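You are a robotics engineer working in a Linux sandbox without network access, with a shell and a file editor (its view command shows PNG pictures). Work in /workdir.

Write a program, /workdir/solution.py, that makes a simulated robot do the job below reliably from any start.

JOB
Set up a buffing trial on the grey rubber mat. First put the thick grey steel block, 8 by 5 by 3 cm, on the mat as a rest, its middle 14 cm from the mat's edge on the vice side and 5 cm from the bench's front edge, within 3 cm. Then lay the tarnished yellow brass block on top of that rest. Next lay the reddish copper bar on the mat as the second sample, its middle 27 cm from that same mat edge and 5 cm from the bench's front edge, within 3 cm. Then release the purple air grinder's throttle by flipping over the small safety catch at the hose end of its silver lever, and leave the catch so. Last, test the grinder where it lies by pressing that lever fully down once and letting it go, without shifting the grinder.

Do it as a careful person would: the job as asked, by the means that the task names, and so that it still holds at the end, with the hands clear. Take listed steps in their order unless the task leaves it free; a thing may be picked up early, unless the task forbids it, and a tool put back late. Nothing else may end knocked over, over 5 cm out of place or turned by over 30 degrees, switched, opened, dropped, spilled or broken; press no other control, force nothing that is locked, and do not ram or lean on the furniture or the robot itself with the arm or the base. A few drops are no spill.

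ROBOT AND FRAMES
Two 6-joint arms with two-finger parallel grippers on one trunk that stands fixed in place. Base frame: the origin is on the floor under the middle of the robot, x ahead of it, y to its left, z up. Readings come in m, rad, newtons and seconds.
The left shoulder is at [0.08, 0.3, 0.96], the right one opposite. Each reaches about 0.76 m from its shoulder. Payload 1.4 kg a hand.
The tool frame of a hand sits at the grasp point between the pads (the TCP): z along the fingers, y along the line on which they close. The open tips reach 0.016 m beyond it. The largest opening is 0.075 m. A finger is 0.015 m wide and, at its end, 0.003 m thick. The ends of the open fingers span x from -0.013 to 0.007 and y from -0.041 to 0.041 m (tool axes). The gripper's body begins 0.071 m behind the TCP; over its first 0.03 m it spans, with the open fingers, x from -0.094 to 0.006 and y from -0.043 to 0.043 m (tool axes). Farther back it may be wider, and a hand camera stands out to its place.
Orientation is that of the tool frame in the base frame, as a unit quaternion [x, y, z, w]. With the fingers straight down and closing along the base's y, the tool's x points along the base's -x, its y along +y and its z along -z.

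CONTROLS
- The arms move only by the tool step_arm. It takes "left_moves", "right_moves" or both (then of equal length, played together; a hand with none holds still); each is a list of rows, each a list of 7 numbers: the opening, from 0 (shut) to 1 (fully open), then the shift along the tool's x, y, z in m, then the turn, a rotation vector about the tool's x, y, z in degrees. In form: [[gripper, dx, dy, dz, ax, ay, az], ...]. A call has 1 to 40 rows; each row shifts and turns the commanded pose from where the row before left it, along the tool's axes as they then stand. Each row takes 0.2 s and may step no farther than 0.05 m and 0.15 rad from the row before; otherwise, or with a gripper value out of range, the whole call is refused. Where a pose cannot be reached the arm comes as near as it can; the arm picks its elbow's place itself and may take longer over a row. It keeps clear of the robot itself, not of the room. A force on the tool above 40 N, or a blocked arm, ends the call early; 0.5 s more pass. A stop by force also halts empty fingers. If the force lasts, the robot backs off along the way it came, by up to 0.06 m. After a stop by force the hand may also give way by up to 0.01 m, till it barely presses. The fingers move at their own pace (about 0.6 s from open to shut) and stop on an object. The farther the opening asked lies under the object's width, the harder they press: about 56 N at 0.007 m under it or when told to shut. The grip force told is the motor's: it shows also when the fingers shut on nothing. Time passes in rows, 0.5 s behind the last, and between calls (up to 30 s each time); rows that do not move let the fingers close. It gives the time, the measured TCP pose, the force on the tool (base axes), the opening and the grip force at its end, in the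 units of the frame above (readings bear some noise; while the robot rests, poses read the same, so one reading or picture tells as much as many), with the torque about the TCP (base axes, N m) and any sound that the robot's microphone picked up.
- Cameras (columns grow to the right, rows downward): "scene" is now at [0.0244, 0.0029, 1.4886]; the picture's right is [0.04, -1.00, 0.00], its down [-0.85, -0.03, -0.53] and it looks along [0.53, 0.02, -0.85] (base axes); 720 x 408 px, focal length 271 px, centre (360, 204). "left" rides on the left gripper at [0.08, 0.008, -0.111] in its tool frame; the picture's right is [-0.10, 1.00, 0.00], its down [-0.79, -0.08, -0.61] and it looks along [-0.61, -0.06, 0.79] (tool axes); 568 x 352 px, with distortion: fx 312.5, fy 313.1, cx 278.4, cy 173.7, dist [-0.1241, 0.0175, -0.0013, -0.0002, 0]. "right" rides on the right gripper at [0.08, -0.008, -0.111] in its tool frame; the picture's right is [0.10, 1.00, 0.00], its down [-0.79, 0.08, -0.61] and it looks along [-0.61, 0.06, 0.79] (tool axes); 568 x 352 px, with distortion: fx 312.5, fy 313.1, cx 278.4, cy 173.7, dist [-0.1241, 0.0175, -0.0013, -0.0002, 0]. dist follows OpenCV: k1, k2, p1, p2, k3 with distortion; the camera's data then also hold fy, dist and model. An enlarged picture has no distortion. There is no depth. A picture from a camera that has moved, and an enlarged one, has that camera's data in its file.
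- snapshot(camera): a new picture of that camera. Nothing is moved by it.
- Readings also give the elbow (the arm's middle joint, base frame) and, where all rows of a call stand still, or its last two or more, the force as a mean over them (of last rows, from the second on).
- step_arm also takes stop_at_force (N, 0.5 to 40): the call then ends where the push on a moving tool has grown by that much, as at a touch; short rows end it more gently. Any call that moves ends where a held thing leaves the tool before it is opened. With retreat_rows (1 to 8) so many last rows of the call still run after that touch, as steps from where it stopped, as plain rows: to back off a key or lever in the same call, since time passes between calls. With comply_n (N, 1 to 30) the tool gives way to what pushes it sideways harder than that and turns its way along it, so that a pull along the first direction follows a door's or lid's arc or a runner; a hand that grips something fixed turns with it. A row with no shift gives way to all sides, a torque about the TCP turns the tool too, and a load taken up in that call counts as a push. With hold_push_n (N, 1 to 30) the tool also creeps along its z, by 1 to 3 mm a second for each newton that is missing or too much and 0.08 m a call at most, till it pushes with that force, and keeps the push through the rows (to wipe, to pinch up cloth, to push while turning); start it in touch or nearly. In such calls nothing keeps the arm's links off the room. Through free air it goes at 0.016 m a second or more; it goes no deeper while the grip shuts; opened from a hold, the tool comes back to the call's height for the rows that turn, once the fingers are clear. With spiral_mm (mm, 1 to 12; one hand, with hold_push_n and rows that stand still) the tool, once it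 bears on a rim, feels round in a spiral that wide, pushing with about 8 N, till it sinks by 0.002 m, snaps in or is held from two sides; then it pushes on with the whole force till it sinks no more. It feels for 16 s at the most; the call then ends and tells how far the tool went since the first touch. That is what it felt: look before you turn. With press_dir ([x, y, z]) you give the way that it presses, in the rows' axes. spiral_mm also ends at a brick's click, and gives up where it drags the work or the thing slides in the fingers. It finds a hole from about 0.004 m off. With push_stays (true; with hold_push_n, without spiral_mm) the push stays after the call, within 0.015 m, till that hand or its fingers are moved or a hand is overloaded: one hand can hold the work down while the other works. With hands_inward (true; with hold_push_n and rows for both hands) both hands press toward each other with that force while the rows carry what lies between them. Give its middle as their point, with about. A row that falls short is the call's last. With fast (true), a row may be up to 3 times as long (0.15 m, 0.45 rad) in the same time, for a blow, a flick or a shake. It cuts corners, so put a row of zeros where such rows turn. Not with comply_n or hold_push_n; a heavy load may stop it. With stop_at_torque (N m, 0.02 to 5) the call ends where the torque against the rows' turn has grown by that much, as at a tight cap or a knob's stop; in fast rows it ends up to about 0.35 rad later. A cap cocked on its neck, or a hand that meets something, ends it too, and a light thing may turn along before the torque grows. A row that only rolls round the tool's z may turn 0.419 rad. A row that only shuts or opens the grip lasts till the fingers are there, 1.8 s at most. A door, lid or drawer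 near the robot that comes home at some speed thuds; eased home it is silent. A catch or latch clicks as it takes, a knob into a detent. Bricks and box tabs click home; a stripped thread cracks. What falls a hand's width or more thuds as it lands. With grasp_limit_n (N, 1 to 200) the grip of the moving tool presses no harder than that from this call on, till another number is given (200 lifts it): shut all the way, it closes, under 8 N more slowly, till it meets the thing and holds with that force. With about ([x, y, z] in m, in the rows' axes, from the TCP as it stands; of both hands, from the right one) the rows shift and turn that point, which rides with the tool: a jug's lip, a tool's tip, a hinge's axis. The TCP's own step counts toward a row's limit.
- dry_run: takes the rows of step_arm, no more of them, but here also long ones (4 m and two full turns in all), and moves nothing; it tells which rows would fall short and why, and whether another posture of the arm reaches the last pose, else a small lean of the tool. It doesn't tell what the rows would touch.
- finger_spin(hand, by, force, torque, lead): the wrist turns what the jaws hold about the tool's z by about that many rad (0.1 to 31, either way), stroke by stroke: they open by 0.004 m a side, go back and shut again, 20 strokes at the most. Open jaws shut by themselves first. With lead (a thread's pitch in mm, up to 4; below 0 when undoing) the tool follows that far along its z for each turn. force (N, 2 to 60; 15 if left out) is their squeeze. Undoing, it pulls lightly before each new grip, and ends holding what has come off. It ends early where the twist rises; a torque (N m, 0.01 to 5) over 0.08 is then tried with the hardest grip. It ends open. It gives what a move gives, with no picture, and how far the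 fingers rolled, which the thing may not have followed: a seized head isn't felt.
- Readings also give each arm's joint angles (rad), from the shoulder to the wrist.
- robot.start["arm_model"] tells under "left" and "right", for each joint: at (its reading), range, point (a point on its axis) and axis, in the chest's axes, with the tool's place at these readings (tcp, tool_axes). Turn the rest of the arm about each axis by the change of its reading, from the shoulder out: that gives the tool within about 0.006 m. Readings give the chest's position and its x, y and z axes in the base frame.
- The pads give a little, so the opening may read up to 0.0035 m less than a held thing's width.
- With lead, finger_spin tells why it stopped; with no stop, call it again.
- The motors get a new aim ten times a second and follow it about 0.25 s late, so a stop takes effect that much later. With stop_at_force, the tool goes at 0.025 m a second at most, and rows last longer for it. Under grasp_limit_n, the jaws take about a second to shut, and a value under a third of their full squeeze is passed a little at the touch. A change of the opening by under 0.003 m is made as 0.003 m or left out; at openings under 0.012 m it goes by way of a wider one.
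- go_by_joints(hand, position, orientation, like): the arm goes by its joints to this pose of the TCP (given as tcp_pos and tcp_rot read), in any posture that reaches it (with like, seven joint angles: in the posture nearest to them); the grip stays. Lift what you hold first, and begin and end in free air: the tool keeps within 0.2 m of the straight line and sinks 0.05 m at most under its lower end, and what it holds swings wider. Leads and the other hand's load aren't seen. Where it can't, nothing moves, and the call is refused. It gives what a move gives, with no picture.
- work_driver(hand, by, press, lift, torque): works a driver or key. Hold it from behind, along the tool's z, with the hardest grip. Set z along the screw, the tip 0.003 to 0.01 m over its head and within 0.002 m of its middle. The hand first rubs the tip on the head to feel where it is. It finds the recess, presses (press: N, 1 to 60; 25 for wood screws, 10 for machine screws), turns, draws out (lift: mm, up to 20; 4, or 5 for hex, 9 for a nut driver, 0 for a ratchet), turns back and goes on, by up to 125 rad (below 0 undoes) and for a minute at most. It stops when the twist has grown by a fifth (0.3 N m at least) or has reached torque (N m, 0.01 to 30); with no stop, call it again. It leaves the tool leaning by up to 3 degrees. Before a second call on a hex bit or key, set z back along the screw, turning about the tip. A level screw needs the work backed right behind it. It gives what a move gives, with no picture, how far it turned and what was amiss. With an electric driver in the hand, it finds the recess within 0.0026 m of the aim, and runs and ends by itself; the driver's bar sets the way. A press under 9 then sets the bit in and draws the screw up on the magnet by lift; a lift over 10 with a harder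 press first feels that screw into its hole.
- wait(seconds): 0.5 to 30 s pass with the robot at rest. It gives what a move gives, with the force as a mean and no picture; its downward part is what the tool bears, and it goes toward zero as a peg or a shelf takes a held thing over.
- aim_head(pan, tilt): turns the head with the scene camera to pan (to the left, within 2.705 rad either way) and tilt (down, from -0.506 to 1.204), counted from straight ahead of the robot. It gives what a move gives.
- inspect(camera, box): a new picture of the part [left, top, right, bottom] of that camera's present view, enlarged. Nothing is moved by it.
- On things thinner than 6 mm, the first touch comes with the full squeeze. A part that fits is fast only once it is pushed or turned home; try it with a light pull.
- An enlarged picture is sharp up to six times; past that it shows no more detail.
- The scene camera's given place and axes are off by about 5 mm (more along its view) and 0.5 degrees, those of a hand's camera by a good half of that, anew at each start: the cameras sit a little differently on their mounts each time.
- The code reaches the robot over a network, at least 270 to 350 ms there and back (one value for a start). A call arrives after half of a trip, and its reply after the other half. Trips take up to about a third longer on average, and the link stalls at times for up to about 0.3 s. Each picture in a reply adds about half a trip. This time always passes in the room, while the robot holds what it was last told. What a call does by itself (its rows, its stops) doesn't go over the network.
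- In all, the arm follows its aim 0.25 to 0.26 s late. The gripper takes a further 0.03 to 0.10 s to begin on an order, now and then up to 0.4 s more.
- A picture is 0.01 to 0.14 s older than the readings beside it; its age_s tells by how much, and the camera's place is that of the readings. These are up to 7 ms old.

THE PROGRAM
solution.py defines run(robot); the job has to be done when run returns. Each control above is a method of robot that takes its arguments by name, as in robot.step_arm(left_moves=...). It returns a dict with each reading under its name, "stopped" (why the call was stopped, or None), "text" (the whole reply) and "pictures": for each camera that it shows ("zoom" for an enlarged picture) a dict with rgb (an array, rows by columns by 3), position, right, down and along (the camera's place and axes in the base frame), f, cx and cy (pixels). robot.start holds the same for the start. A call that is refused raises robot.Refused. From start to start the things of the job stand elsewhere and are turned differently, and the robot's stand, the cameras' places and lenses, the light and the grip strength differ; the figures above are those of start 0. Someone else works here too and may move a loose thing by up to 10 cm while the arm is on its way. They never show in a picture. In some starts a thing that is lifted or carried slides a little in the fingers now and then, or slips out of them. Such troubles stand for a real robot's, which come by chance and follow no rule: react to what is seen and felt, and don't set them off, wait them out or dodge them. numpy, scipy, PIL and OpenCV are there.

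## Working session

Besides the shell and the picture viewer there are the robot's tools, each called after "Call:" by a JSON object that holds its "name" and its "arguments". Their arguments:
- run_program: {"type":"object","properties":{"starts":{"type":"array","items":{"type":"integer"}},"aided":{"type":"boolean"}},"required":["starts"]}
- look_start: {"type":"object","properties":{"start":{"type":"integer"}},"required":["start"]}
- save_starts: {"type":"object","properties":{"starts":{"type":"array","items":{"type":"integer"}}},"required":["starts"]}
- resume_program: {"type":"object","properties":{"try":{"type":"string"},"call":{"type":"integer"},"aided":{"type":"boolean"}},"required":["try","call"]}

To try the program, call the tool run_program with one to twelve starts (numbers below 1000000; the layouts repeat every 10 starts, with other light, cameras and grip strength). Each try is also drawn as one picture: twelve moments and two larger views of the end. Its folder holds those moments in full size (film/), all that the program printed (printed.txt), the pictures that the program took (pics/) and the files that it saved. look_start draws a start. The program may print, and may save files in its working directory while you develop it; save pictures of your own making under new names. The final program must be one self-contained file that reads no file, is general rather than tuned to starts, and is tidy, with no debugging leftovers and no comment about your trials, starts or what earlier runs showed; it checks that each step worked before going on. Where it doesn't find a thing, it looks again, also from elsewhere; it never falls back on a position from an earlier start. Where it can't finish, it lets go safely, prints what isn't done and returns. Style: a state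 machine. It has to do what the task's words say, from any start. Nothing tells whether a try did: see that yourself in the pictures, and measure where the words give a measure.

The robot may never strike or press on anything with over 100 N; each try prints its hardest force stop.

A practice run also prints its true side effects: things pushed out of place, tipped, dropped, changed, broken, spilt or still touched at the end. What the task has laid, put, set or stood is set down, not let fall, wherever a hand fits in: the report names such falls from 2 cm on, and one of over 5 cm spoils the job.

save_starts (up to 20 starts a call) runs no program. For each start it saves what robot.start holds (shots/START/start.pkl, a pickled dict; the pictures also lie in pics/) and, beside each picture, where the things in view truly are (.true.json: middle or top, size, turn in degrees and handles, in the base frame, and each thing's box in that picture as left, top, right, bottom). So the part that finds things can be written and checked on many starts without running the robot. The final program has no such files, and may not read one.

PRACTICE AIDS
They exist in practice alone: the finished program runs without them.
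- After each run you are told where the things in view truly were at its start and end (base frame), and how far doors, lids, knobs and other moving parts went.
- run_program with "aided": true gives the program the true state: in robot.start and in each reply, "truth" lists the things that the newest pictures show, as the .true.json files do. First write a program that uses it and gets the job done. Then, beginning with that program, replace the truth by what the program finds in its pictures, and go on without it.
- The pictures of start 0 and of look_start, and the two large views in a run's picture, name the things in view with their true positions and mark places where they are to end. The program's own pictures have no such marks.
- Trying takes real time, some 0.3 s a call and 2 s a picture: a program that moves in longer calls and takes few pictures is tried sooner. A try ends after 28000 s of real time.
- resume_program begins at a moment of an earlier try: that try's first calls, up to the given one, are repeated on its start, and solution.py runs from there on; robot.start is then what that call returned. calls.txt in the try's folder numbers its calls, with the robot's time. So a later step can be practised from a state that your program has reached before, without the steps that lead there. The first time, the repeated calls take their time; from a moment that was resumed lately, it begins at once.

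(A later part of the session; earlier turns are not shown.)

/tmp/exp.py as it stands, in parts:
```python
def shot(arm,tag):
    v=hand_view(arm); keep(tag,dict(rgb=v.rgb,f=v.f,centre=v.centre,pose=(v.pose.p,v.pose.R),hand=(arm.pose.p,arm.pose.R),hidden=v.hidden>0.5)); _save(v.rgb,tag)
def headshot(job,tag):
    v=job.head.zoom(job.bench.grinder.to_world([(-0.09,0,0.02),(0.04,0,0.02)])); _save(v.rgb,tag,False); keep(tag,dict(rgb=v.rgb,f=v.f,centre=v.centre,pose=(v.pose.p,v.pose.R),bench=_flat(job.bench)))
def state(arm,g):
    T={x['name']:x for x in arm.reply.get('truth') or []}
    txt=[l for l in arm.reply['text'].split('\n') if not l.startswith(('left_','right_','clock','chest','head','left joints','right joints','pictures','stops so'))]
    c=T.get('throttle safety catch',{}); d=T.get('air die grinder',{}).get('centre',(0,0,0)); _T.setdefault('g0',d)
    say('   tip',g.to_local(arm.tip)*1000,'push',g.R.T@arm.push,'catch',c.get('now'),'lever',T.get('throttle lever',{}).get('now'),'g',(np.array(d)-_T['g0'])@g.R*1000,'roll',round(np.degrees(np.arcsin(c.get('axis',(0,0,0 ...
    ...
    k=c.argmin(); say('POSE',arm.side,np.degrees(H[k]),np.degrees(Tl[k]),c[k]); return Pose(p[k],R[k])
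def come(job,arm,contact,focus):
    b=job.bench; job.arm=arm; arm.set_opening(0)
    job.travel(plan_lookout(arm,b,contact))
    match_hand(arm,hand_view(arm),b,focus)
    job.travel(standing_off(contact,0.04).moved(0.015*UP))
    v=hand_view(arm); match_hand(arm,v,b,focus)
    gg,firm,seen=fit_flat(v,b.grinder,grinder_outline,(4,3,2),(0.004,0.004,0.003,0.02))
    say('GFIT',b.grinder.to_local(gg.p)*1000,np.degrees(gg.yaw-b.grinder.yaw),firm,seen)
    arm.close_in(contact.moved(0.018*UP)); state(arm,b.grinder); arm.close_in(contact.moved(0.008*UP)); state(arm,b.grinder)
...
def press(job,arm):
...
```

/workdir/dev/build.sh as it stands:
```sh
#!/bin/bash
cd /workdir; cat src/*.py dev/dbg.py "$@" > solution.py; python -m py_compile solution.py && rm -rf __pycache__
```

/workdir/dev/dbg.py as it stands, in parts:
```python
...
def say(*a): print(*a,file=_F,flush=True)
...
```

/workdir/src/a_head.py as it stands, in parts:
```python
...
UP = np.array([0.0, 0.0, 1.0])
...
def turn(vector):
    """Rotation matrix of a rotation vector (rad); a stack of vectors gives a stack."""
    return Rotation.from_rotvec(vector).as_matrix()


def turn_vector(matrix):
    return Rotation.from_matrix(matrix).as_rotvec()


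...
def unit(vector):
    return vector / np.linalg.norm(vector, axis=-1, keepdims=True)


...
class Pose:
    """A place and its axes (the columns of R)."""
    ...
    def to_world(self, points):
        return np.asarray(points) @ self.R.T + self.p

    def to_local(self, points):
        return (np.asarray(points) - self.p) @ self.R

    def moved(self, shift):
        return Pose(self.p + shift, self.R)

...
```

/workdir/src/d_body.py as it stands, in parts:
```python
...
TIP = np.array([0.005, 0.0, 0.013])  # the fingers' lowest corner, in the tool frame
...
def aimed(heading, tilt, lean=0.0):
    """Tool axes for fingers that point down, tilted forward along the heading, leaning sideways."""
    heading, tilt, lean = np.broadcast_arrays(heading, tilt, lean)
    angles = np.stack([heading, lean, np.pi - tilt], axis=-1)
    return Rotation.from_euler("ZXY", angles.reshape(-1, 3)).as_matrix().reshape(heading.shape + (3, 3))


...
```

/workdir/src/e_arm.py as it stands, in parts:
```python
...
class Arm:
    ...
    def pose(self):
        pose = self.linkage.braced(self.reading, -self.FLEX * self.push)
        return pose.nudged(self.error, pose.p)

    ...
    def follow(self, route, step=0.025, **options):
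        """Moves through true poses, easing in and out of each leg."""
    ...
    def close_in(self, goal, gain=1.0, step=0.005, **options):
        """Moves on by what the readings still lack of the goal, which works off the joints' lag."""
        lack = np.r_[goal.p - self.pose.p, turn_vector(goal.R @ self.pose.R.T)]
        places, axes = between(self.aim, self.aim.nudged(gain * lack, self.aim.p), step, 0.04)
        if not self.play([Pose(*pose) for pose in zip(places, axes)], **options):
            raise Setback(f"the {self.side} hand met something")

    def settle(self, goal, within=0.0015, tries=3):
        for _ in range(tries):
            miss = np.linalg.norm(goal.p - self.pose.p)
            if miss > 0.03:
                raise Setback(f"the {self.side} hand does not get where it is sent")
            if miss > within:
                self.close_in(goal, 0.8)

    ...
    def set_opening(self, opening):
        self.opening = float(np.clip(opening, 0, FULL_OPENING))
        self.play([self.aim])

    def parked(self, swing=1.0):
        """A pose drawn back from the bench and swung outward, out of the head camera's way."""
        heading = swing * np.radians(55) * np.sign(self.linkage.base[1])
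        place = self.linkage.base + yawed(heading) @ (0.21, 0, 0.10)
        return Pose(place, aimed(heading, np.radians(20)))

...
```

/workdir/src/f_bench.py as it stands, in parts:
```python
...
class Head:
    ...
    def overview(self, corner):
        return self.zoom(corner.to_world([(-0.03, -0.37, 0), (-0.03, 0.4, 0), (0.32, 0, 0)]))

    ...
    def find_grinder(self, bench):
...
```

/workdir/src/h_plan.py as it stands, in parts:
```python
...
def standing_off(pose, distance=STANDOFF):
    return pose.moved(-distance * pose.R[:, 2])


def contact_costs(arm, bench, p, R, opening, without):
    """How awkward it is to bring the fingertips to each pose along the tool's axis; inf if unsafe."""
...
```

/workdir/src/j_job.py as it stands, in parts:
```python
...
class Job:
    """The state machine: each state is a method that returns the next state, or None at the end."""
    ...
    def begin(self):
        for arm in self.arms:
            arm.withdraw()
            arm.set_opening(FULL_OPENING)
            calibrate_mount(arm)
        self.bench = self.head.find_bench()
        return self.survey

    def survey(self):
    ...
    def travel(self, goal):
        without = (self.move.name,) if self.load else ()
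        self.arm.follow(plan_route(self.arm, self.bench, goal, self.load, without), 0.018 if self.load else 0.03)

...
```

```bash
cd /workdir && cat >> /tmp/lib.py <<'E'
def fork_pose(g,h,t,phi,r=0.0105):
    F=g@Pose(np.array([-0.061,0,0.027]),turn((0,phi,0))); R=aimed(h-np.pi/2,t)
    return F@Pose(np.array([0,-0.003,r])-R@TIP,R)
def fork(job,only=None):
    b=job.bench; g=b.grinder; best=(np.inf,)
    HT=list(itertools.product(np.radians(np.arange(-20,21,5)),np.radians(np.arange(35,70,2))))
    for arm in (job.arms if only is None else [job.arms[only]]):
        c=np.array([(h/0.15)**2+((t-0.7)/0.3)**2 for h,t in HT])
        for phi in np.radians((-3,25,53)):
            P=[fork_pose(g,h,t,phi) for h,t in HT]
            c+=contact_costs(arm,b,np.array([x.p for x in P]),np.array([x.R for x in P]),0.02,('grinder',))
        if c.min()<best[0]: best=(c.min(),arm,*HT[c.argmin()])
    _,arm,h,t=best; say('FORK',best[0],arm.side,np.degrees(h),np.degrees(t))
    start=fork_pose(g,h,t,np.radians(-5))
    come(job,arm,start,g.to_world((-0.06,0,0.03)),0.02)
    arm.close_in(start); arm.settle(start); state(arm,g); shot(arm,'c0')
    arm.set_opening(0.003); state(arm,g); say('w',arm.width,arm.reply[arm.side+'_finger_force']); shot(arm,'c1')
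    clicked=0
    for phi in list(range(3,44,8))+list(range(47,66,3)):
        arm.close_in(fork_pose(g,h,t,np.radians(phi)),0.8 if 0 else 1.0); say(phi,'w',arm.width,arm.reply[arm.side+'_finger_force'],np.degrees(turn_vector(arm.pose.R@fork_pose(g,h,t,np.radians(phi)).R.T)@g.R)); state(arm,g)
        if phi in (19,35): shot(arm,'c')
        clicked+=('click' in arm.heard) or clicked>0
        if clicked>1: break
    shot(arm,'cend')
    arm.set_opening(0.008); state(arm,g)
    arm.follow([arm.pose.moved(0.02*unit(UP-arm.pose.R[:,2]))],0.005); state(arm,g); arm.follow([standing_off(arm.pose,0.04).moved(0.01*UP)],0.012); state(arm,g); shot(arm,'after')
    return arm
E
sed -i 's/def come(job,arm,contact,focus):/def come(job,arm,contact,focus,opening=0):/; s/job.arm=arm; arm.set_opening(0)/job.arm=arm; arm.set_opening(opening)/' /tmp/lib.py
cat /tmp/lib.py > /tmp/exp.py; cat >> /tmp/exp.py <<'E'
def experiment(robot):
    job=Job(robot); job.begin(); job.head.survey(job.bench); b=job.bench; g=b.grinder
    headshot(job,'upright')
    arm=fork(job)
    job.travel(arm.parked()); arm.matched=False
    headshot(job,'flipped')
    b.overview=job.head.overview(b.mat); g2=job.head.find_grinder(b); say('MOVED',g.to_local(g2.p)*1000,np.degrees(g2.yaw-g.yaw)); g=b.grinder=g2
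    arm=job.arms[1]
    press(job,arm)
    job.travel(arm.parked()); headshot(job,'end')
E
dev/build.sh /tmp/exp.py
```

```text
(no output)
```

Call:
{"name": "run_program", "arguments": {"starts": [2], "aided": true}}

```text
start 2: the program ran to its end; ended at 71 s after 39 calls; force stops 0; side effects: none; picture: runs/016_start2/film.png
truly, at the start (base frame, m): rough steel block middle [0.511, 0.207, 0.895], turned -173.0 degrees; rubber bench mat top [0.525, -0.16, 0.888], turned -90.0 degrees; tarnished brass block middle [0.606, 0.208, 0.89], turned -180.0 degrees; tarnished copper bar middle [0.568, 0.281, 0.888], turned 0.0 degrees; throttle lever middle [0.601, 0.001, 0.942], turned to -0.0 degrees (shut 0.0, open 10.0); vice jaw middle [0.418, 0.438, 0.955], slid to -0.0004 (shut -0.036, open 0.07); vice handle middle [0.324, 0.438, 0.933], turned to -39.4 degrees (shut 0.0, open 360.0); vice tommy bar middle [0.321, 0.48, 0.882], slid to -0.0 (shut 0.0, open 0.132); air hose coupler middle [0.58, -0.097, 0.908], turned -12.0 degrees; fine buffing disc middle [0.635, 0.157, 0.909], turned -12.0 degrees; grinder spindle middle [0.631, 0.136, 0.909], turned to 0.0 degrees (shut 0.0, open 360.0); rubber bench mat middle [0.681, -0.244, 0.884], turned -91.0 degrees; coupler locking sleeve middle [0.584, -0.076, 0.908], slid to -0.0 (shut 0.0, open 0.005); lamp power switch middle [0.429, 0.0, 0.767], turned to 14.0 degrees (shut -14.0, open 14.0); air die grinder middle [0.602, 0.007, 0.912], turned -12.0 degrees; stainless rag can middle [0.75, 0.34, 0.971], turned -90.0 degrees
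truly, at the end (base frame, m): rough steel block middle [0.511, 0.207, 0.895], turned -173.0 degrees; rubber bench mat top [0.525, -0.16, 0.888], turned -90.0 degrees; tarnished copper bar middle [0.568, 0.281, 0.888], turned 0.0 degrees; throttle safety catch middle [0.592, -0.037, 0.949], turned to -0.0 degrees (shut 0.0, open 65.0); throttle lever middle [0.6, 0.001, 0.943], turned to -0.0 degrees (shut 0.0, open 10.0); coupler locking sleeve middle [0.584, -0.076, 0.909], slid to -0.0 (shut 0.0, open 0.005); air die grinder middle [0.602, 0.007, 0.913], turned -12.0 degrees; air hose coupler middle [0.579, -0.096, 0.909], turned -12.0 degrees; grinder spindle middle [0.63, 0.136, 0.909], turned to 0.0 degrees (shut 0.0, open 360.0); cutting oil bottle middle [0.793, 0.038, 0.953], turned -90.0 degrees; oil bottle nozzle cap middle [0.793, 0.038, 1.03], turned -90.0 degrees; steel bushing middle [0.725, 0.138, 0.888], turned -90.0 degrees; wash bottle middle [0.826, -0.057, 0.969], turned -90.0 degrees; rubber bench mat middle [0.68, -0.245, 0.884], turned -91.0 degrees; lamp power switch middle [0.429, 0.0, 0.767], turned to 14.0 degrees (shut -14.0, open 14.0); wash bottle cap middle [0.826, -0.075, 1.067], turned -90.0 degrees
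truly, parts that move: throttle lever turns from 0 (shut) to 10 (open) degrees: -0 at the start, -0 to -0 on the way, -0 at the end; vice jaw slides from -36 (shut) to 70 (open) mm: -0.4 at the start, -0.4 to -0.4 on the way, -0.4 at the end; vice handle turns from 0 (shut) to 360 (open) degrees: -39.4 at the start, -39.4 to -39.4 on the way, -39.4 at the end; vice tommy bar slides from 0 (shut) to 132 (open) mm: -0 at the start, -0 to -0 on the way, -0 at the end; grinder spindle turns from 0 (shut) to 360 (open) degrees: 0 at the start, 0 to 0 on the way, 0 at the end; coupler locking sleeve slides from 0 (shut) to 5 (open) mm: -0 at the start, -0 to -0 on the way, -0 at the end; lamp power switch turns from -14 (shut) to 14 (open) degrees: 14 at the start, 14 to 14 on the way, 14 at the end; throttle safety catch turns from 0 (shut) to 65 (open) degrees: -0 at the start, -0 to 2.1 on the way, -0 at the end
EXCEPTION (turn_vector(arm.pose.R@fork_pose(g,h,t,np.radians(phi)).R.T)@g.R)); state(arm,g)
    ~~~~~~~~~~~~^^^^^^^^^^^^^^^^^^^^^^^^^^^^^^^^^^^^^^^^^^^^^^^^^^^^
  File "solution.py", line 774, in close_in
    raise Setback(f"the {self.side} hand met something")
<run_path>.Setback: the left hand met something
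```

```bash
cd /workdir && grep -v "^ t" runs/016_start2/log.txt | cut -c1-250 | tail -n +4
```

```text
FORK 0.6082058399440232 left 0.0 53.0
MATCH d05 True firm 0.93 err [  8.5  12.2 -12.9][-3.4  1.1 -5.5] 1.0s
MATCH d06 True firm 0.92 err [  5.7  11.6 -10.8][-3.1  1.1 -6.3] 0.2s
GFIT [ 0.1 -0.1 -0.3] 0.22156370041291887 0.9553422707171985 0.47591221406174916
   tip [-61.9  -3.8  54.1] push [0. 0. 0.] catch -0.0 lever -0.0 g [0. 0. 0.] roll 0
   tip [-61.4  -1.2  42. ] push [0. 0. 0.] catch -0.0 lever -0.0 g [0. 0. 0.] roll 0
   tip [-62.3  -5.3  39.2] push [0. 0. 0.] catch -0.0 lever -0.0 g [0. 0. 0.] roll 0
   tip [-57.9  -5.3  41.2] push [0. 0. 0.] catch 2.1 lever -0.0 g [0. 0. 1.] roll 0
w 0.0035 7.4
3 w 0.0043 11.1 [ 0.1 -0.2 -0.2]
   tip [-59.1  -4.4  41.1] push [0. 0. 0.] catch 2.0 lever -0.0 g [0. 0. 1.] roll -1
11 w 0.0035 7.1 [-0.4  0.7  0.4]
   tip [-60.9  -7.3  45.1] push [0. 0. 0.] catch 1.0 lever -0.0 g [-0.7 -1.2  1. ] roll 2
19 w 0.0035 7.0 [-0.6  0.9 -0.2]
   tip [-59.9  -6.9  44.8] push [0. 0. 0.] catch 0.6 lever -0.0 g [-0.7 -1.2  1. ] roll 1
27 w 0.0035 7.5 [-0.5  0.9 -0.7]
   tip [-59.5  -4.5  43.8] push [0. 0. 0.] catch 0.3 lever -0.0 g [0. 0. 1.] roll -2
Traceback (most recent call last):
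  File "solution.py", line 1571, in run
    try: globals().get('experiment',_run)(robot)
         ~~~~~~~~~~~~~~~~~~~~~~~~~~~~~~~~^^^^^^^
  File "solution.py", line 1661, in experiment
    arm=fork(job)
  File "solution.py", line 1650, in fork
    arm.close_in(fork_pose(g,h,t,np.radians(phi)),0.8 if 0 else 1.0); say(phi,'w',arm.width,arm.reply[arm.side+'_finger_force'],np.degrees(turn_vector(arm.pose.R@fork_pose(g,h,t,np.radians(phi)).R.T)@g.R)); state(arm,g)
    ~~~~~~~~~~~~^^^^^^^^^^^^^^^^^^^^^^^^^^^^^^^^^^^^^^^^^^^^^^^^^^^^
  File "solution.py", line 774, in close_in
    raise Setback(f"the {self.side} hand met something")
<run_path>.Setback: the left hand met something
```

```bash
cd /workdir && ls runs | tail -5 && cat runs/016_start2/log.txt | cut -c1-260 | tail -60 && ls runs/016_start2
```

```text
014_start15
014_start2
014_start21
015_start2
016_start2
 t  1.1 l set_opening<withdraw n1 p[397.5 302.4 885.6] lag[ 0.   0.3 -0.1][0. 0. 0.] F[-1.4 -0.4 -0.3] w30.5  
 t  6.8 l follow<withdraw n24 p[ 181.   473.3 1059.8] lag[ 0.6  1.5 -0.1][0.3 0.  0.2] F[-2.4 -2.5 -5.1] w30.5  
 t  8.2 l set_opening<begin n1 p[ 180.8  473.6 1060. ] lag[0.4 1.8 0.1][ 0.3 -0.   0.5] F[ 0.  -1.  -1.7] w75.0  
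MOUNT d01 left True [-4.  -2.   2.9]
 t 10.2 r set_opening<withdraw n1 p[ 397.9 -301.2  884.5] lag[ 0.  -0.7  0.1][ 0.   0.  -0.1] F[ 2.7 -0.2  0.5] w29.7  
 t 15.9 r follow<withdraw n24 p[ 179.7 -472.8 1060.8] lag[-0.7 -0.6  0.9][-0.4  0.2 -0.2] F[ 0.4  1.3 -1.1] w29.7  
 t 17.5 r set_opening<begin n1 p[ 179.7 -473.3 1060.8] lag[-0.7 -1.1  0.9][-0.3  0.1 -0.5] F[-0.6  2.  -2.2] w75.0  
MOUNT d02 right True [-1.8  1.5 -2.9]
SURVEY d03 26s edge [446.3 117.7 880. ] -0.4 vice [ -1.2 315.8  -0. ] grinder (array([154.8, -88.1,  29. ]), np.float64(76.7)) steel[60.4 90.  15. ]7 brass[150.4  91.   10. ]-1 copper[116.  163.1   8. ]0
FORK 0.6082058399440232 left 0.0 53.0
 t 39.7 l set_opening<come n1 p[ 181.7  475.1 1060.2] lag[1.3 3.3 0.3][ 0.5 -0.2  0.5] F[0.6 0.3 0.1] w20.0  
 t 46.6 l follow<travel n24 p[ 504.2  -14.5 1018.5] lag[ 0.2 -1.1  0.1][-0.   0.1 -0.3] F[-1.9  3.1  0.6] w20.0  
MATCH d05 True firm 0.93 err [  8.5  12.2 -12.9][-3.4  1.1 -5.5] 1.0s
 t 49.6 l follow<travel n3 p[550.  -26.1 996.7] lag[-0.1  0.4 -0.5][ 0.1  0.3 -0.2] F[-9.3  9.7 -4.6] w20.0  
MATCH d06 True firm 0.92 err [  5.7  11.6 -10.8][-3.1  1.1 -6.3] 0.2s
GFIT [ 0.1 -0.1 -0.3] 0.22156370041291887 0.9553422707171985 0.47591221406174916
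 t 53.0 l close_in<come n9 p[582.5 -31.9 974.9] lag[ 0.7  0.2 -1.9][ 0.1  0.1 -0.2] F[-11.7   9.7  -3.6] w20.0  
   tip [-61.9  -3.8  54.1] push [0. 0. 0.] catch -0.0 lever -0.0 g [0. 0. 0.] roll 0
 t 54.2 l close_in<come n2 p[580.2 -30.9 962.9] lag[-0.8  1.1 -5.2][ 0.4  0.6 -0.3] F[ 10.9 -10.5   2.7] w20.0  
   tip [-61.4  -1.2  42. ] push [0. 0. 0.] catch -0.0 lever -0.0 g [0. 0. 0.] roll 0
 t 55.3 l close_in<fork n1 p[582.2 -31.5 961.1] lag[-0.3  1.3 -2.4][ 0.4  0.5 -0.2] F[ 6.3 -4.3  1.8] w20.0  
 t 56.4 l close_in<settle n1 p[582.8 -32.5 959.4] lag[ 0.7  0.5 -1.8][ 0.1  0.1 -0.1] F[-6.   5.1 -2.9] w20.0  
 t 57.5 l close_in<settle n1 p[579.6 -31.7 957.2] lag[-1.7  0.7 -3.1][ 0.3  0.7 -0.3] F[-7.1  7.1 -3.2] w20.0  
 t 58.6 l close_in<settle n1 p[583.8 -32.5 959.9] lag[ 0.9 -0.1 -1.2][-0.2  0.1 -0.2] F[-6.7  4.8 -2.4] w20.0  
   tip [-62.3  -5.3  39.2] push [0. 0. 0.] catch -0.0 lever -0.0 g [0. 0. 0.] roll 0
 t 60.4 l set_opening<fork n1 p[584.7 -28.5 961.9] lag[1.8 3.9 0.8][ 0.6 -0.3  0.4] F[-2.6  3.   0.3] w3.5  
   tip [-57.9  -5.3  41.2] push [0. 0. 0.] catch 2.1 lever -0.0 g [0. 0. 1.] roll 0
w 0.0035 7.4
 t 63.0 l close_in<fork n4 p[584.1 -27.7 961.9] lag[3.4 4.9 4.3][ 0.6 -1.   0.3] F[10.3 -8.2  3.1] w4.3  
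3 w 0.0043 11.1 [ 0.1 -0.2 -0.2]
   tip [-59.1  -4.4  41.1] push [0. 0. 0.] catch 2.0 lever -0.0 g [0. 0. 1.] roll -1
 t 64.6 l close_in<fork n4 p[586.8 -28.4 965.6] lag[ 7.1  2.2 12. ][-0.3 -2.2  0.8] F[10.3 -7.4  4.3] w3.5  
11 w 0.0035 7.1 [-0.4  0.7  0.4]
   tip [-60.9  -7.3  45.1] push [0. 0. 0.] catch 1.0 lever -0.0 g [-0.7 -1.2  1. ] roll 2
 t 66.2 l close_in<fork n4 p[587.  -25.7 964.9] lag[10.3 -0.7 19.8][-1.4 -3.2  0.8] F[ 4.8 -3.8  2.5] w3.5  
19 w 0.0035 7.0 [-0.6  0.9 -0.2]
   tip [-59.9  -6.9  44.8] push [0. 0. 0.] catch 0.6 lever -0.0 g [-0.7 -1.2  1. ] roll 1
 t 68.5 l close_in<fork n4 p[585.2 -23.2 963.2] lag[11.  -3.9 27.1][-2.6 -4.2  0.5] F[-1.   0.3  2.6] w3.5  
27 w 0.0035 7.5 [-0.5  0.9 -0.7]
   tip [-59.5  -4.5  43.8] push [0. 0. 0.] catch 0.3 lever -0.0 g [0. 0. 1.] roll -2
 t 70.6 l close_in<fork n4 p[589.1 -21.6 966.2] lag[15.  -8.1 39. ][-3.9 -6.3  0.6] F[-0.6  0.2  0.2] w2.0 stopped in row 4 (left hand): the held thing left the tool; the commanded pose is now the measured one 
Traceback (most recent call last):
  File "solution.py", line 1571, in run
    try: globals().get('experiment',_run)(robot)
         ~~~~~~~~~~~~~~~~~~~~~~~~~~~~~~~~^^^^^^^
  File "solution.py", line 1661, in experiment
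    arm=fork(job)
  File "solution.py", line 1650, in fork
    arm.close_in(fork_pose(g,h,t,np.radians(phi)),0.8 if 0 else 1.0); say(phi,'w',arm.width,arm.reply[arm.side+'_finger_force'],np.degrees(turn_vector(arm.pose.R@fork_pose(g,h,t,np.radians(phi)).R.T)@g.R)); state(arm,g)
    ~~~~~~~~~~~~^^^^^^^^^^^^^^^^^^^^^^^^^^^^^^^^^^^^^^^^^^^^^^^^^^^^
  File "solution.py", line 774, in close_in
    raise Setback(f"the {self.side} hand met something")
<run_path>.Setback: the left hand met something

calls.txt
d01_mount.png
d02_mount.png
d03_survey.png
d04_upright.png
d05_match.png
d06_match.png
d07_c0.png
d08_c1.png
d09_c.png
film
film.png
log.pkl
log.txt
pics
printed.txt
solution.py
```

```bash
cd /workdir && cat /tmp/exp.py && cat dev/pics.py dev/dbg.py dev/build.sh
```

```text
def shot(arm,tag):
    v=hand_view(arm); keep(tag,dict(rgb=v.rgb,f=v.f,centre=v.centre,pose=(v.pose.p,v.pose.R),hand=(arm.pose.p,arm.pose.R),hidden=v.hidden>0.5)); _save(v.rgb,tag)
def headshot(job,tag):
    v=job.head.zoom(job.bench.grinder.to_world([(-0.09,0,0.02),(0.04,0,0.02)])); _save(v.rgb,tag,False); keep(tag,dict(rgb=v.rgb,f=v.f,centre=v.centre,pose=(v.pose.p,v.pose.R),bench=_flat(job.bench)))
def state(arm,g):
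    T={x['name']:x for x in arm.reply.get('truth') or []}
    txt=[l for l in arm.reply['text'].split('\n') if not l.startswith(('left_','right_','clock','chest','head','left joints','right joints','pictures','stops so'))]
    c=T.get('throttle safety catch',{}); d=T.get('air die grinder',{}).get('centre',(0,0,0)); _T.setdefault('g0',d)
    say('   tip',g.to_local(arm.tip)*1000,'push',g.R.T@arm.push,'catch',c.get('now'),'lever',T.get('throttle lever',{}).get('now'),'g',(np.array(d)-_T['g0'])@g.R*1000,'roll',round(np.degrees(np.arcsin(c.get('axis',(0,0,0))[2]))),*txt)
def best_pose(arm,b,x,z,skew,y=0):
    g=b.grinder
    H,Tl=np.array(list(itertools.product(np.radians(np.arange(-45,66,5)),np.radians(np.arange(35,66,3))))).T
    R=aimed(g.yaw-np.pi/2+H,Tl); p=g.to_world((x,y,z))-R@TIP
    c=contact_costs(arm,b,p,R,0.0,('grinder',))+((H-skew[0])/skew[1])**2+((Tl-0.7)/0.3)**2
    k=c.argmin(); say('POSE',arm.side,np.degrees(H[k]),np.degrees(Tl[k]),c[k]); return Pose(p[k],R[k])
def come(job,arm,contact,focus,opening=0):
    b=job.bench; job.arm=arm; arm.set_opening(opening)
    job.travel(plan_lookout(arm,b,contact))
    match_hand(arm,hand_view(arm),b,focus)
    job.travel(standing_off(contact,0.04).moved(0.015*UP))
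    v=hand_view(arm); match_hand(arm,v,b,focus)
    gg,firm,seen=fit_flat(v,b.grinder,grinder_outline,(4,3,2),(0.004,0.004,0.003,0.02))
    say('GFIT',b.grinder.to_local(gg.p)*1000,np.degrees(gg.yaw-b.grinder.yaw),firm,seen)
    arm.close_in(contact.moved(0.018*UP)); state(arm,b.grinder); arm.close_in(contact.moved(0.008*UP)); state(arm,b.grinder)
def flip(job,arm,grip=3.5):
    b=job.bench; g=b.grinder
    start=best_pose(arm,b,-0.082,0.043,(0.15,0.2),-0.001); R=start.R
    come(job,arm,start,g.to_world((-0.06,0,0.03)))
    arm.close_in(start); state(arm,g)
    arm.close_in(start.moved(0.006*g.R[:,0]),step=0.003); state(arm,g); shot(arm,'c0')
    arm.close_in(start.moved(0.016*g.R[:,0]),step=0.003); state(arm,g)
    f=2; clicked=0
    for it in range(40):
        tip=g.to_local(arm.tip)
        fz=max(0.2*f,(f-grip)/0.8,f*np.interp(tip[0],(-0.066,-0.05),(0,0.9)))
        arm.bear(g.R@(f,0,-fz),g); state(arm,g)
        clicked+=('click' in arm.heard) or clicked>0
        if clicked>1 or f>12 or g.to_local(arm.tip)[0]>-0.04 or abs(g.to_local(arm.tip)[1])>0.012: break
        f+=(0.8 if f<4.5 else 0.45)-130*max(0,g.to_local(arm.tip)[0]-tip[0])
    shot(arm,'cend')
    for k in (0.66,0.33,0): arm.bear(g.R@(f,0,-fz)*k,g); state(arm,g)
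    arm.follow([arm.pose.moved(g.R@(-0.008,0,0.015))],0.005); arm.follow([standing_off(arm.pose,0.05).moved(0.01*UP)],0.012); state(arm,g); shot(arm,'after')
def press(job,arm):
    b=job.bench; g=b.grinder
    start=best_pose(arm,b,0.015,0.043,(0.7,0.4))
    come(job,arm,start,g.to_world((0.015,0,0.03)))
    arm.close_in(start.moved(-0.002*UP),step=0.003); state(arm,g); shot(arm,'p0')
    f=1
    for it in range(30):
        z=arm.tip[2]
        arm.bear(-f*UP,g); state(arm,g)
        if f>13 or abs(g.to_local(arm.tip)[1])>0.012: break
        f+=0.9-140*max(0,z-arm.tip[2])
    shot(arm,'p')
    for k in np.linspace(1,0,6)[1:]: arm.bear(-f*k*UP,g); state(arm,g)
    arm.follow([arm.pose.moved(0.03*UP)],0.005); state(arm,g); shot(arm,'pend')
    arm.follow([standing_off(arm.pose,0.05).moved(0.01*UP)],0.012)
def fork_pose(g,h,t,phi,r=0.0105):
    F=g@Pose(np.array([-0.061,0,0.027]),turn((0,phi,0))); R=aimed(h-np.pi/2,t)
    return F@Pose(np.array([0,-0.003,r])-R@TIP,R)
def fork(job,only=None):
    b=job.bench; g=b.grinder; best=(np.inf,)
    HT=list(itertools.product(np.radians(np.arange(-20,21,5)),np.radians(np.arange(35,70,2))))
    for arm in (job.arms if only is None else [job.arms[only]]):
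        c=np.array([(h/0.15)**2+((t-0.7)/0.3)**2 for h,t in HT])
        for phi in np.radians((-3,25,53)):
            P=[fork_pose(g,h,t,phi) for h,t in HT]
            c+=contact_costs(arm,b,np.array([x.p for x in P]),np.array([x.R for x in P]),0.02,('grinder',))
        if c.min()<best[0]: best=(c.min(),arm,*HT[c.argmin()])
    _,arm,h,t=best; say('FORK',best[0],arm.side,np.degrees(h),np.degrees(t))
    start=fork_pose(g,h,t,np.radians(-5))
    come(job,arm,start,g.to_world((-0.06,0,0.03)),0.02)
    arm.close_in(start); arm.settle(start); state(arm,g); shot(arm,'c0')
    arm.set_opening(0.003); state(arm,g); say('w',arm.width,arm.reply[arm.side+'_finger_force']); shot(arm,'c1')
    clicked=0
    for phi in list(range(3,44,8))+list(range(47,66,3)):
        arm.close_in(fork_pose(g,h,t,np.radians(phi)),0.8 if 0 else 1.0); say(phi,'w',arm.width,arm.reply[arm.side+'_finger_force'],np.degrees(turn_vector(arm.pose.R@fork_pose(g,h,t,np.radians(phi)).R.T)@g.R)); state(arm,g)
        if phi in (19,35): shot(arm,'c')
        clicked+=('click' in arm.heard) or clicked>0
        if clicked>1: break
    shot(arm,'cend')
    arm.set_opening(0.008); state(arm,g)
    arm.follow([arm.pose.moved(0.02*unit(UP-arm.pose.R[:,2]))],0.005); state(arm,g); arm.follow([standing_off(arm.pose,0.04).moved(0.01*UP)],0.012); state(arm,g); shot(arm,'after')
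    return arm
def experiment(robot):
    job=Job(robot); job.begin(); job.head.survey(job.bench); b=job.bench; g=b.grinder
    headshot(job,'upright')
    arm=fork(job)
    job.travel(arm.parked()); arm.matched=False
    headshot(job,'flipped')
    b.overview=job.head.overview(b.mat); g2=job.head.find_grinder(b); say('MOVED',g.to_local(g2.p)*1000,np.degrees(g2.yaw-g.yaw)); g=b.grinder=g2
    arm=job.arms[1]
    press(job,arm)
    job.travel(arm.parked()); headshot(job,'end')
import sys,glob
from PIL import Image, ImageDraw
run=sorted(glob.glob('/workdir/runs/*'+sys.argv[1]))[-1]; cols=int(sys.argv[2])
ims=[]
for k in sys.argv[3:]:
    for f in sorted(glob.glob(f'{run}/d{int(k):02d}_*.png' if k.isdigit() else f'{run}/{k}')):
        i=Image.open(f).convert('RGB'); ImageDraw.Draw(i).text((4,4),f.split('/')[-1],fill=(255,255,0)); ims.append(i)
w=min(i.width for i in ims); ims=[i.resize((w,i.height*w//i.width),Image.LANCZOS) if i.width!=w else i for i in ims]; h=max(i.height for i in ims)
M=Image.new('RGB',(w*cols,h*((len(ims)+cols-1)//cols)))
for k,i in enumerate(ims): M.paste(i,((k%cols)*w,(k//cols)*h))
M.save('/tmp/a.png')


# ======== development harness ========
import pickle as _pk, sys as _sys, time as _time, traceback as _tb
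from PIL import Image as _Im
np.set_printoptions(precision=1, suppress=True, linewidth=250)
_F=open('log.txt','w'); LOG=[]; _N=[0]; _T={}
def say(*a): print(*a,file=_F,flush=True)
def keep(tag, r):
    LOG.append((tag, r)); return r
def _draw(view, lines, pose=None, col=(0,255,0), im=None):
    if im is None:
        im=view.rgb.copy(); m=view.hidden>0.5; im[m]=(im[m]*0.7+np.array([0,0,60])).astype(np.uint8)
    if len(lines):
      for e in view.project(np.array(lines),pose):
        if np.abs(e).max()<1e4: cv2.line(im,tuple((e[0]*16).astype(int)),tuple((e[1]*16).astype(int)),col,1,cv2.LINE_AA,4)
    return im
def _save(im,tag,flip=True):
    _N[0]+=1; _Im.fromarray(im[::-1,::-1] if flip else im).save(f'd{_N[0]:02d}_{tag}.png'); return f'd{_N[0]:02d}'
def _wrap(owner,name,after):
    g=globals(); f=g[name] if owner is None else getattr(owner,name)
    def w(*a,**k):
        t=_time.time(); r=f(*a,**k); after(r,_time.time()-t,*a,**k); return r
    w.__name__=name
    if owner is None: g[name]=w
    else: setattr(owner,name,w)
_take=Arm.take
def _tk(self,reply): _take(self,reply); self.reply=reply
Arm.take=_tk
def _play(r,t,arm,cmds,*a,**k):
    fr=_sys._getframe(2); names=[]
    while fr and len(names)<2:
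        if fr.f_code.co_name not in('w','<lambda>'): names.append(fr.f_code.co_name)
        fr=fr.f_back
    rp=arm.reply
    txt=[l for l in rp['text'].split('\n') if not l.startswith(('left_','right_','clock','chest','head','left joints','right joints','pictures','stopped'))]
    tr=''
    for x in rp.get('truth') or []:
        if x['name']==_T.get('watch') and 'centre' in x: tr=f"T{np.array(x['centre'])*1000}"
    say(f" t{rp['clock']:5.1f} {arm.side[0]} {'<'.join(names)[:22]} n{len(cmds)} p{arm.pose.p*1000} lag{(arm.reading.p-cmds[-1].p)*1000}{np.degrees(turn_vector(arm.reading.R@cmds[-1].R.T))} F{arm.force} w{arm.width*1000:.1f}",rp['stopped'] or '', *txt,tr)
_wrap(Arm,'play',_play)
import copy as _cp
_mh=match_hand
def match_hand(arm,view,bench,focus,without=(),**k):
    keep('match',dict(rgb=view.rgb,f=view.f,centre=view.centre,pose=(view.pose.p,view.pose.R),hidden=view.hidden>0.5,reading=(arm.reading.p,arm.reading.R),error=arm.error,matched=arm.matched,focus=focus,without=without,bench=_flat(bench),side=arm.side,mount=arm.mount,width=arm.width))
    before=view.pose; t=_time.time(); r=_mh(arm,view,bench,focus,without,**k)
    L,w=bench.landmarks(view.pose.p,without); ok=(view.pose.to_local(L)[...,2]>0.04).all(axis=1); L,w=L[ok],w[ok]
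    n=_save(_draw(view,L,im=_draw(view,L,before,(255,0,0))),'match')
    say(f"MATCH {n} {r} firm {edge_support(view,L,w)[0]:.2f} err {arm.error[:3]*1000}{np.degrees(arm.error[3:])} {_time.time()-t:.1f}s"); return r
def _flat(b):
    P=lambda q:None if q is None else (q.p,q.R)
    return dict(mat=P(b.mat),edge=P(b.edge),vice=P(b.vice),grinder=P(b.grinder),grey=b.grey,pieces={n:(P(x.pose),x.size) for n,x in b.pieces.items()})
def _refind(r,t,view,bench,name):
    k=bench.pieces[name]
    say('REFIND',name,None if r is None else ((r.pose.p-k.pose.p)*1000,round(np.degrees(r.pose.yaw-k.pose.yaw),1),round(fit_piece(view,name,r,bench.grey_in(view),(2,2))[1],2)))
_wrap(None,'refind_piece',_refind)
def _load(r,t,arm,view,load):
    cam=arm.pose.inverse()@view.pose
    n=_save(_draw(view,r.edges(cam.p)[0],cam,im=_draw(view,load.edges(cam.p)[0],cam,(255,0,0))),'load')
    say('LOAD',n,(arm.pose.R@(r.pose.p-load.pose.p))*1000,np.degrees(turn_vector(r.pose.R@load.pose.R.T)),round(edge_support(view,*r.edges(cam.p),cam)[0],2))
_wrap(None,'refind_load',_load)
_hp=hand_picture
def hand_picture(arm,*a,**k):
    r=_hp(arm,*a,**k); _T['pic']=r; return r
def _mount(r,t,arm):
    v,cam=_T['pic']; n=_save(_draw(v,finger_outline(arm.width),cam.moved(arm.mount)),'mount'); say('MOUNT',n,arm.side,r,arm.mount*1000)
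_wrap(None,'calibrate_mount',_mount)
def _survey(r,t,head,b):
    v=b.overview; L=b.landmarks(v.pose.p)[0]; n=_save(_draw(v,np.concatenate([L,b.vice.to_world(vice_outline(None)[0])])),'survey',False)
    say('SURVEY',n,f'{t:.0f}s','edge',b.edge.p*1000,round(np.degrees(b.edge.yaw),1),'vice',b.edge.to_local(b.vice.p)*1000,'grinder',b.grinder and (b.edge.to_local(b.grinder.p)*1000,round(np.degrees(b.grinder.yaw),1)),*[f"{k}{b.edge.to_local(x.pose.p)*1000}{np.degrees(wrap(x.pose.yaw,np.pi)):.0f}" for k,x in b.pieces.items()])
_wrap(Head,'survey',_survey)
def _plan(m,t,b,arms,name,*a):
    _T['watch']={'steel':'rough steel block','brass':'tarnished brass block','copper':'tarnished copper bar'}[name]
    say('PLAN',name,m.grip.arm.side,'q',m.grip.quarter,'tilt',round(np.degrees(m.grip.tilt)),'lean',round(np.degrees(m.lean)),'to',b.edge.to_local(m.target.pose.p)*1000,round(np.degrees(m.target.pose.yaw)),f'{t:.0f}s')
_wrap(None,'plan_move',_plan)
_print=print
def print(*a,**k):
    _print(*a,**k)
    if 'file' not in k: _print('PRINT',*a,file=_F,flush=True)
_run=run
def run(robot):
    try: globals().get('experiment',_run)(robot)
    except Exception: say(_tb.format_exc()); _print('EXCEPTION',_tb.format_exc()[-300:])
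    finally: _pk.dump(LOG, open('log.pkl','wb'))
#!/bin/bash
cd /workdir; cat src/*.py dev/dbg.py "$@" > solution.py; python -m py_compile solution.py && rm -rf __pycache__
```

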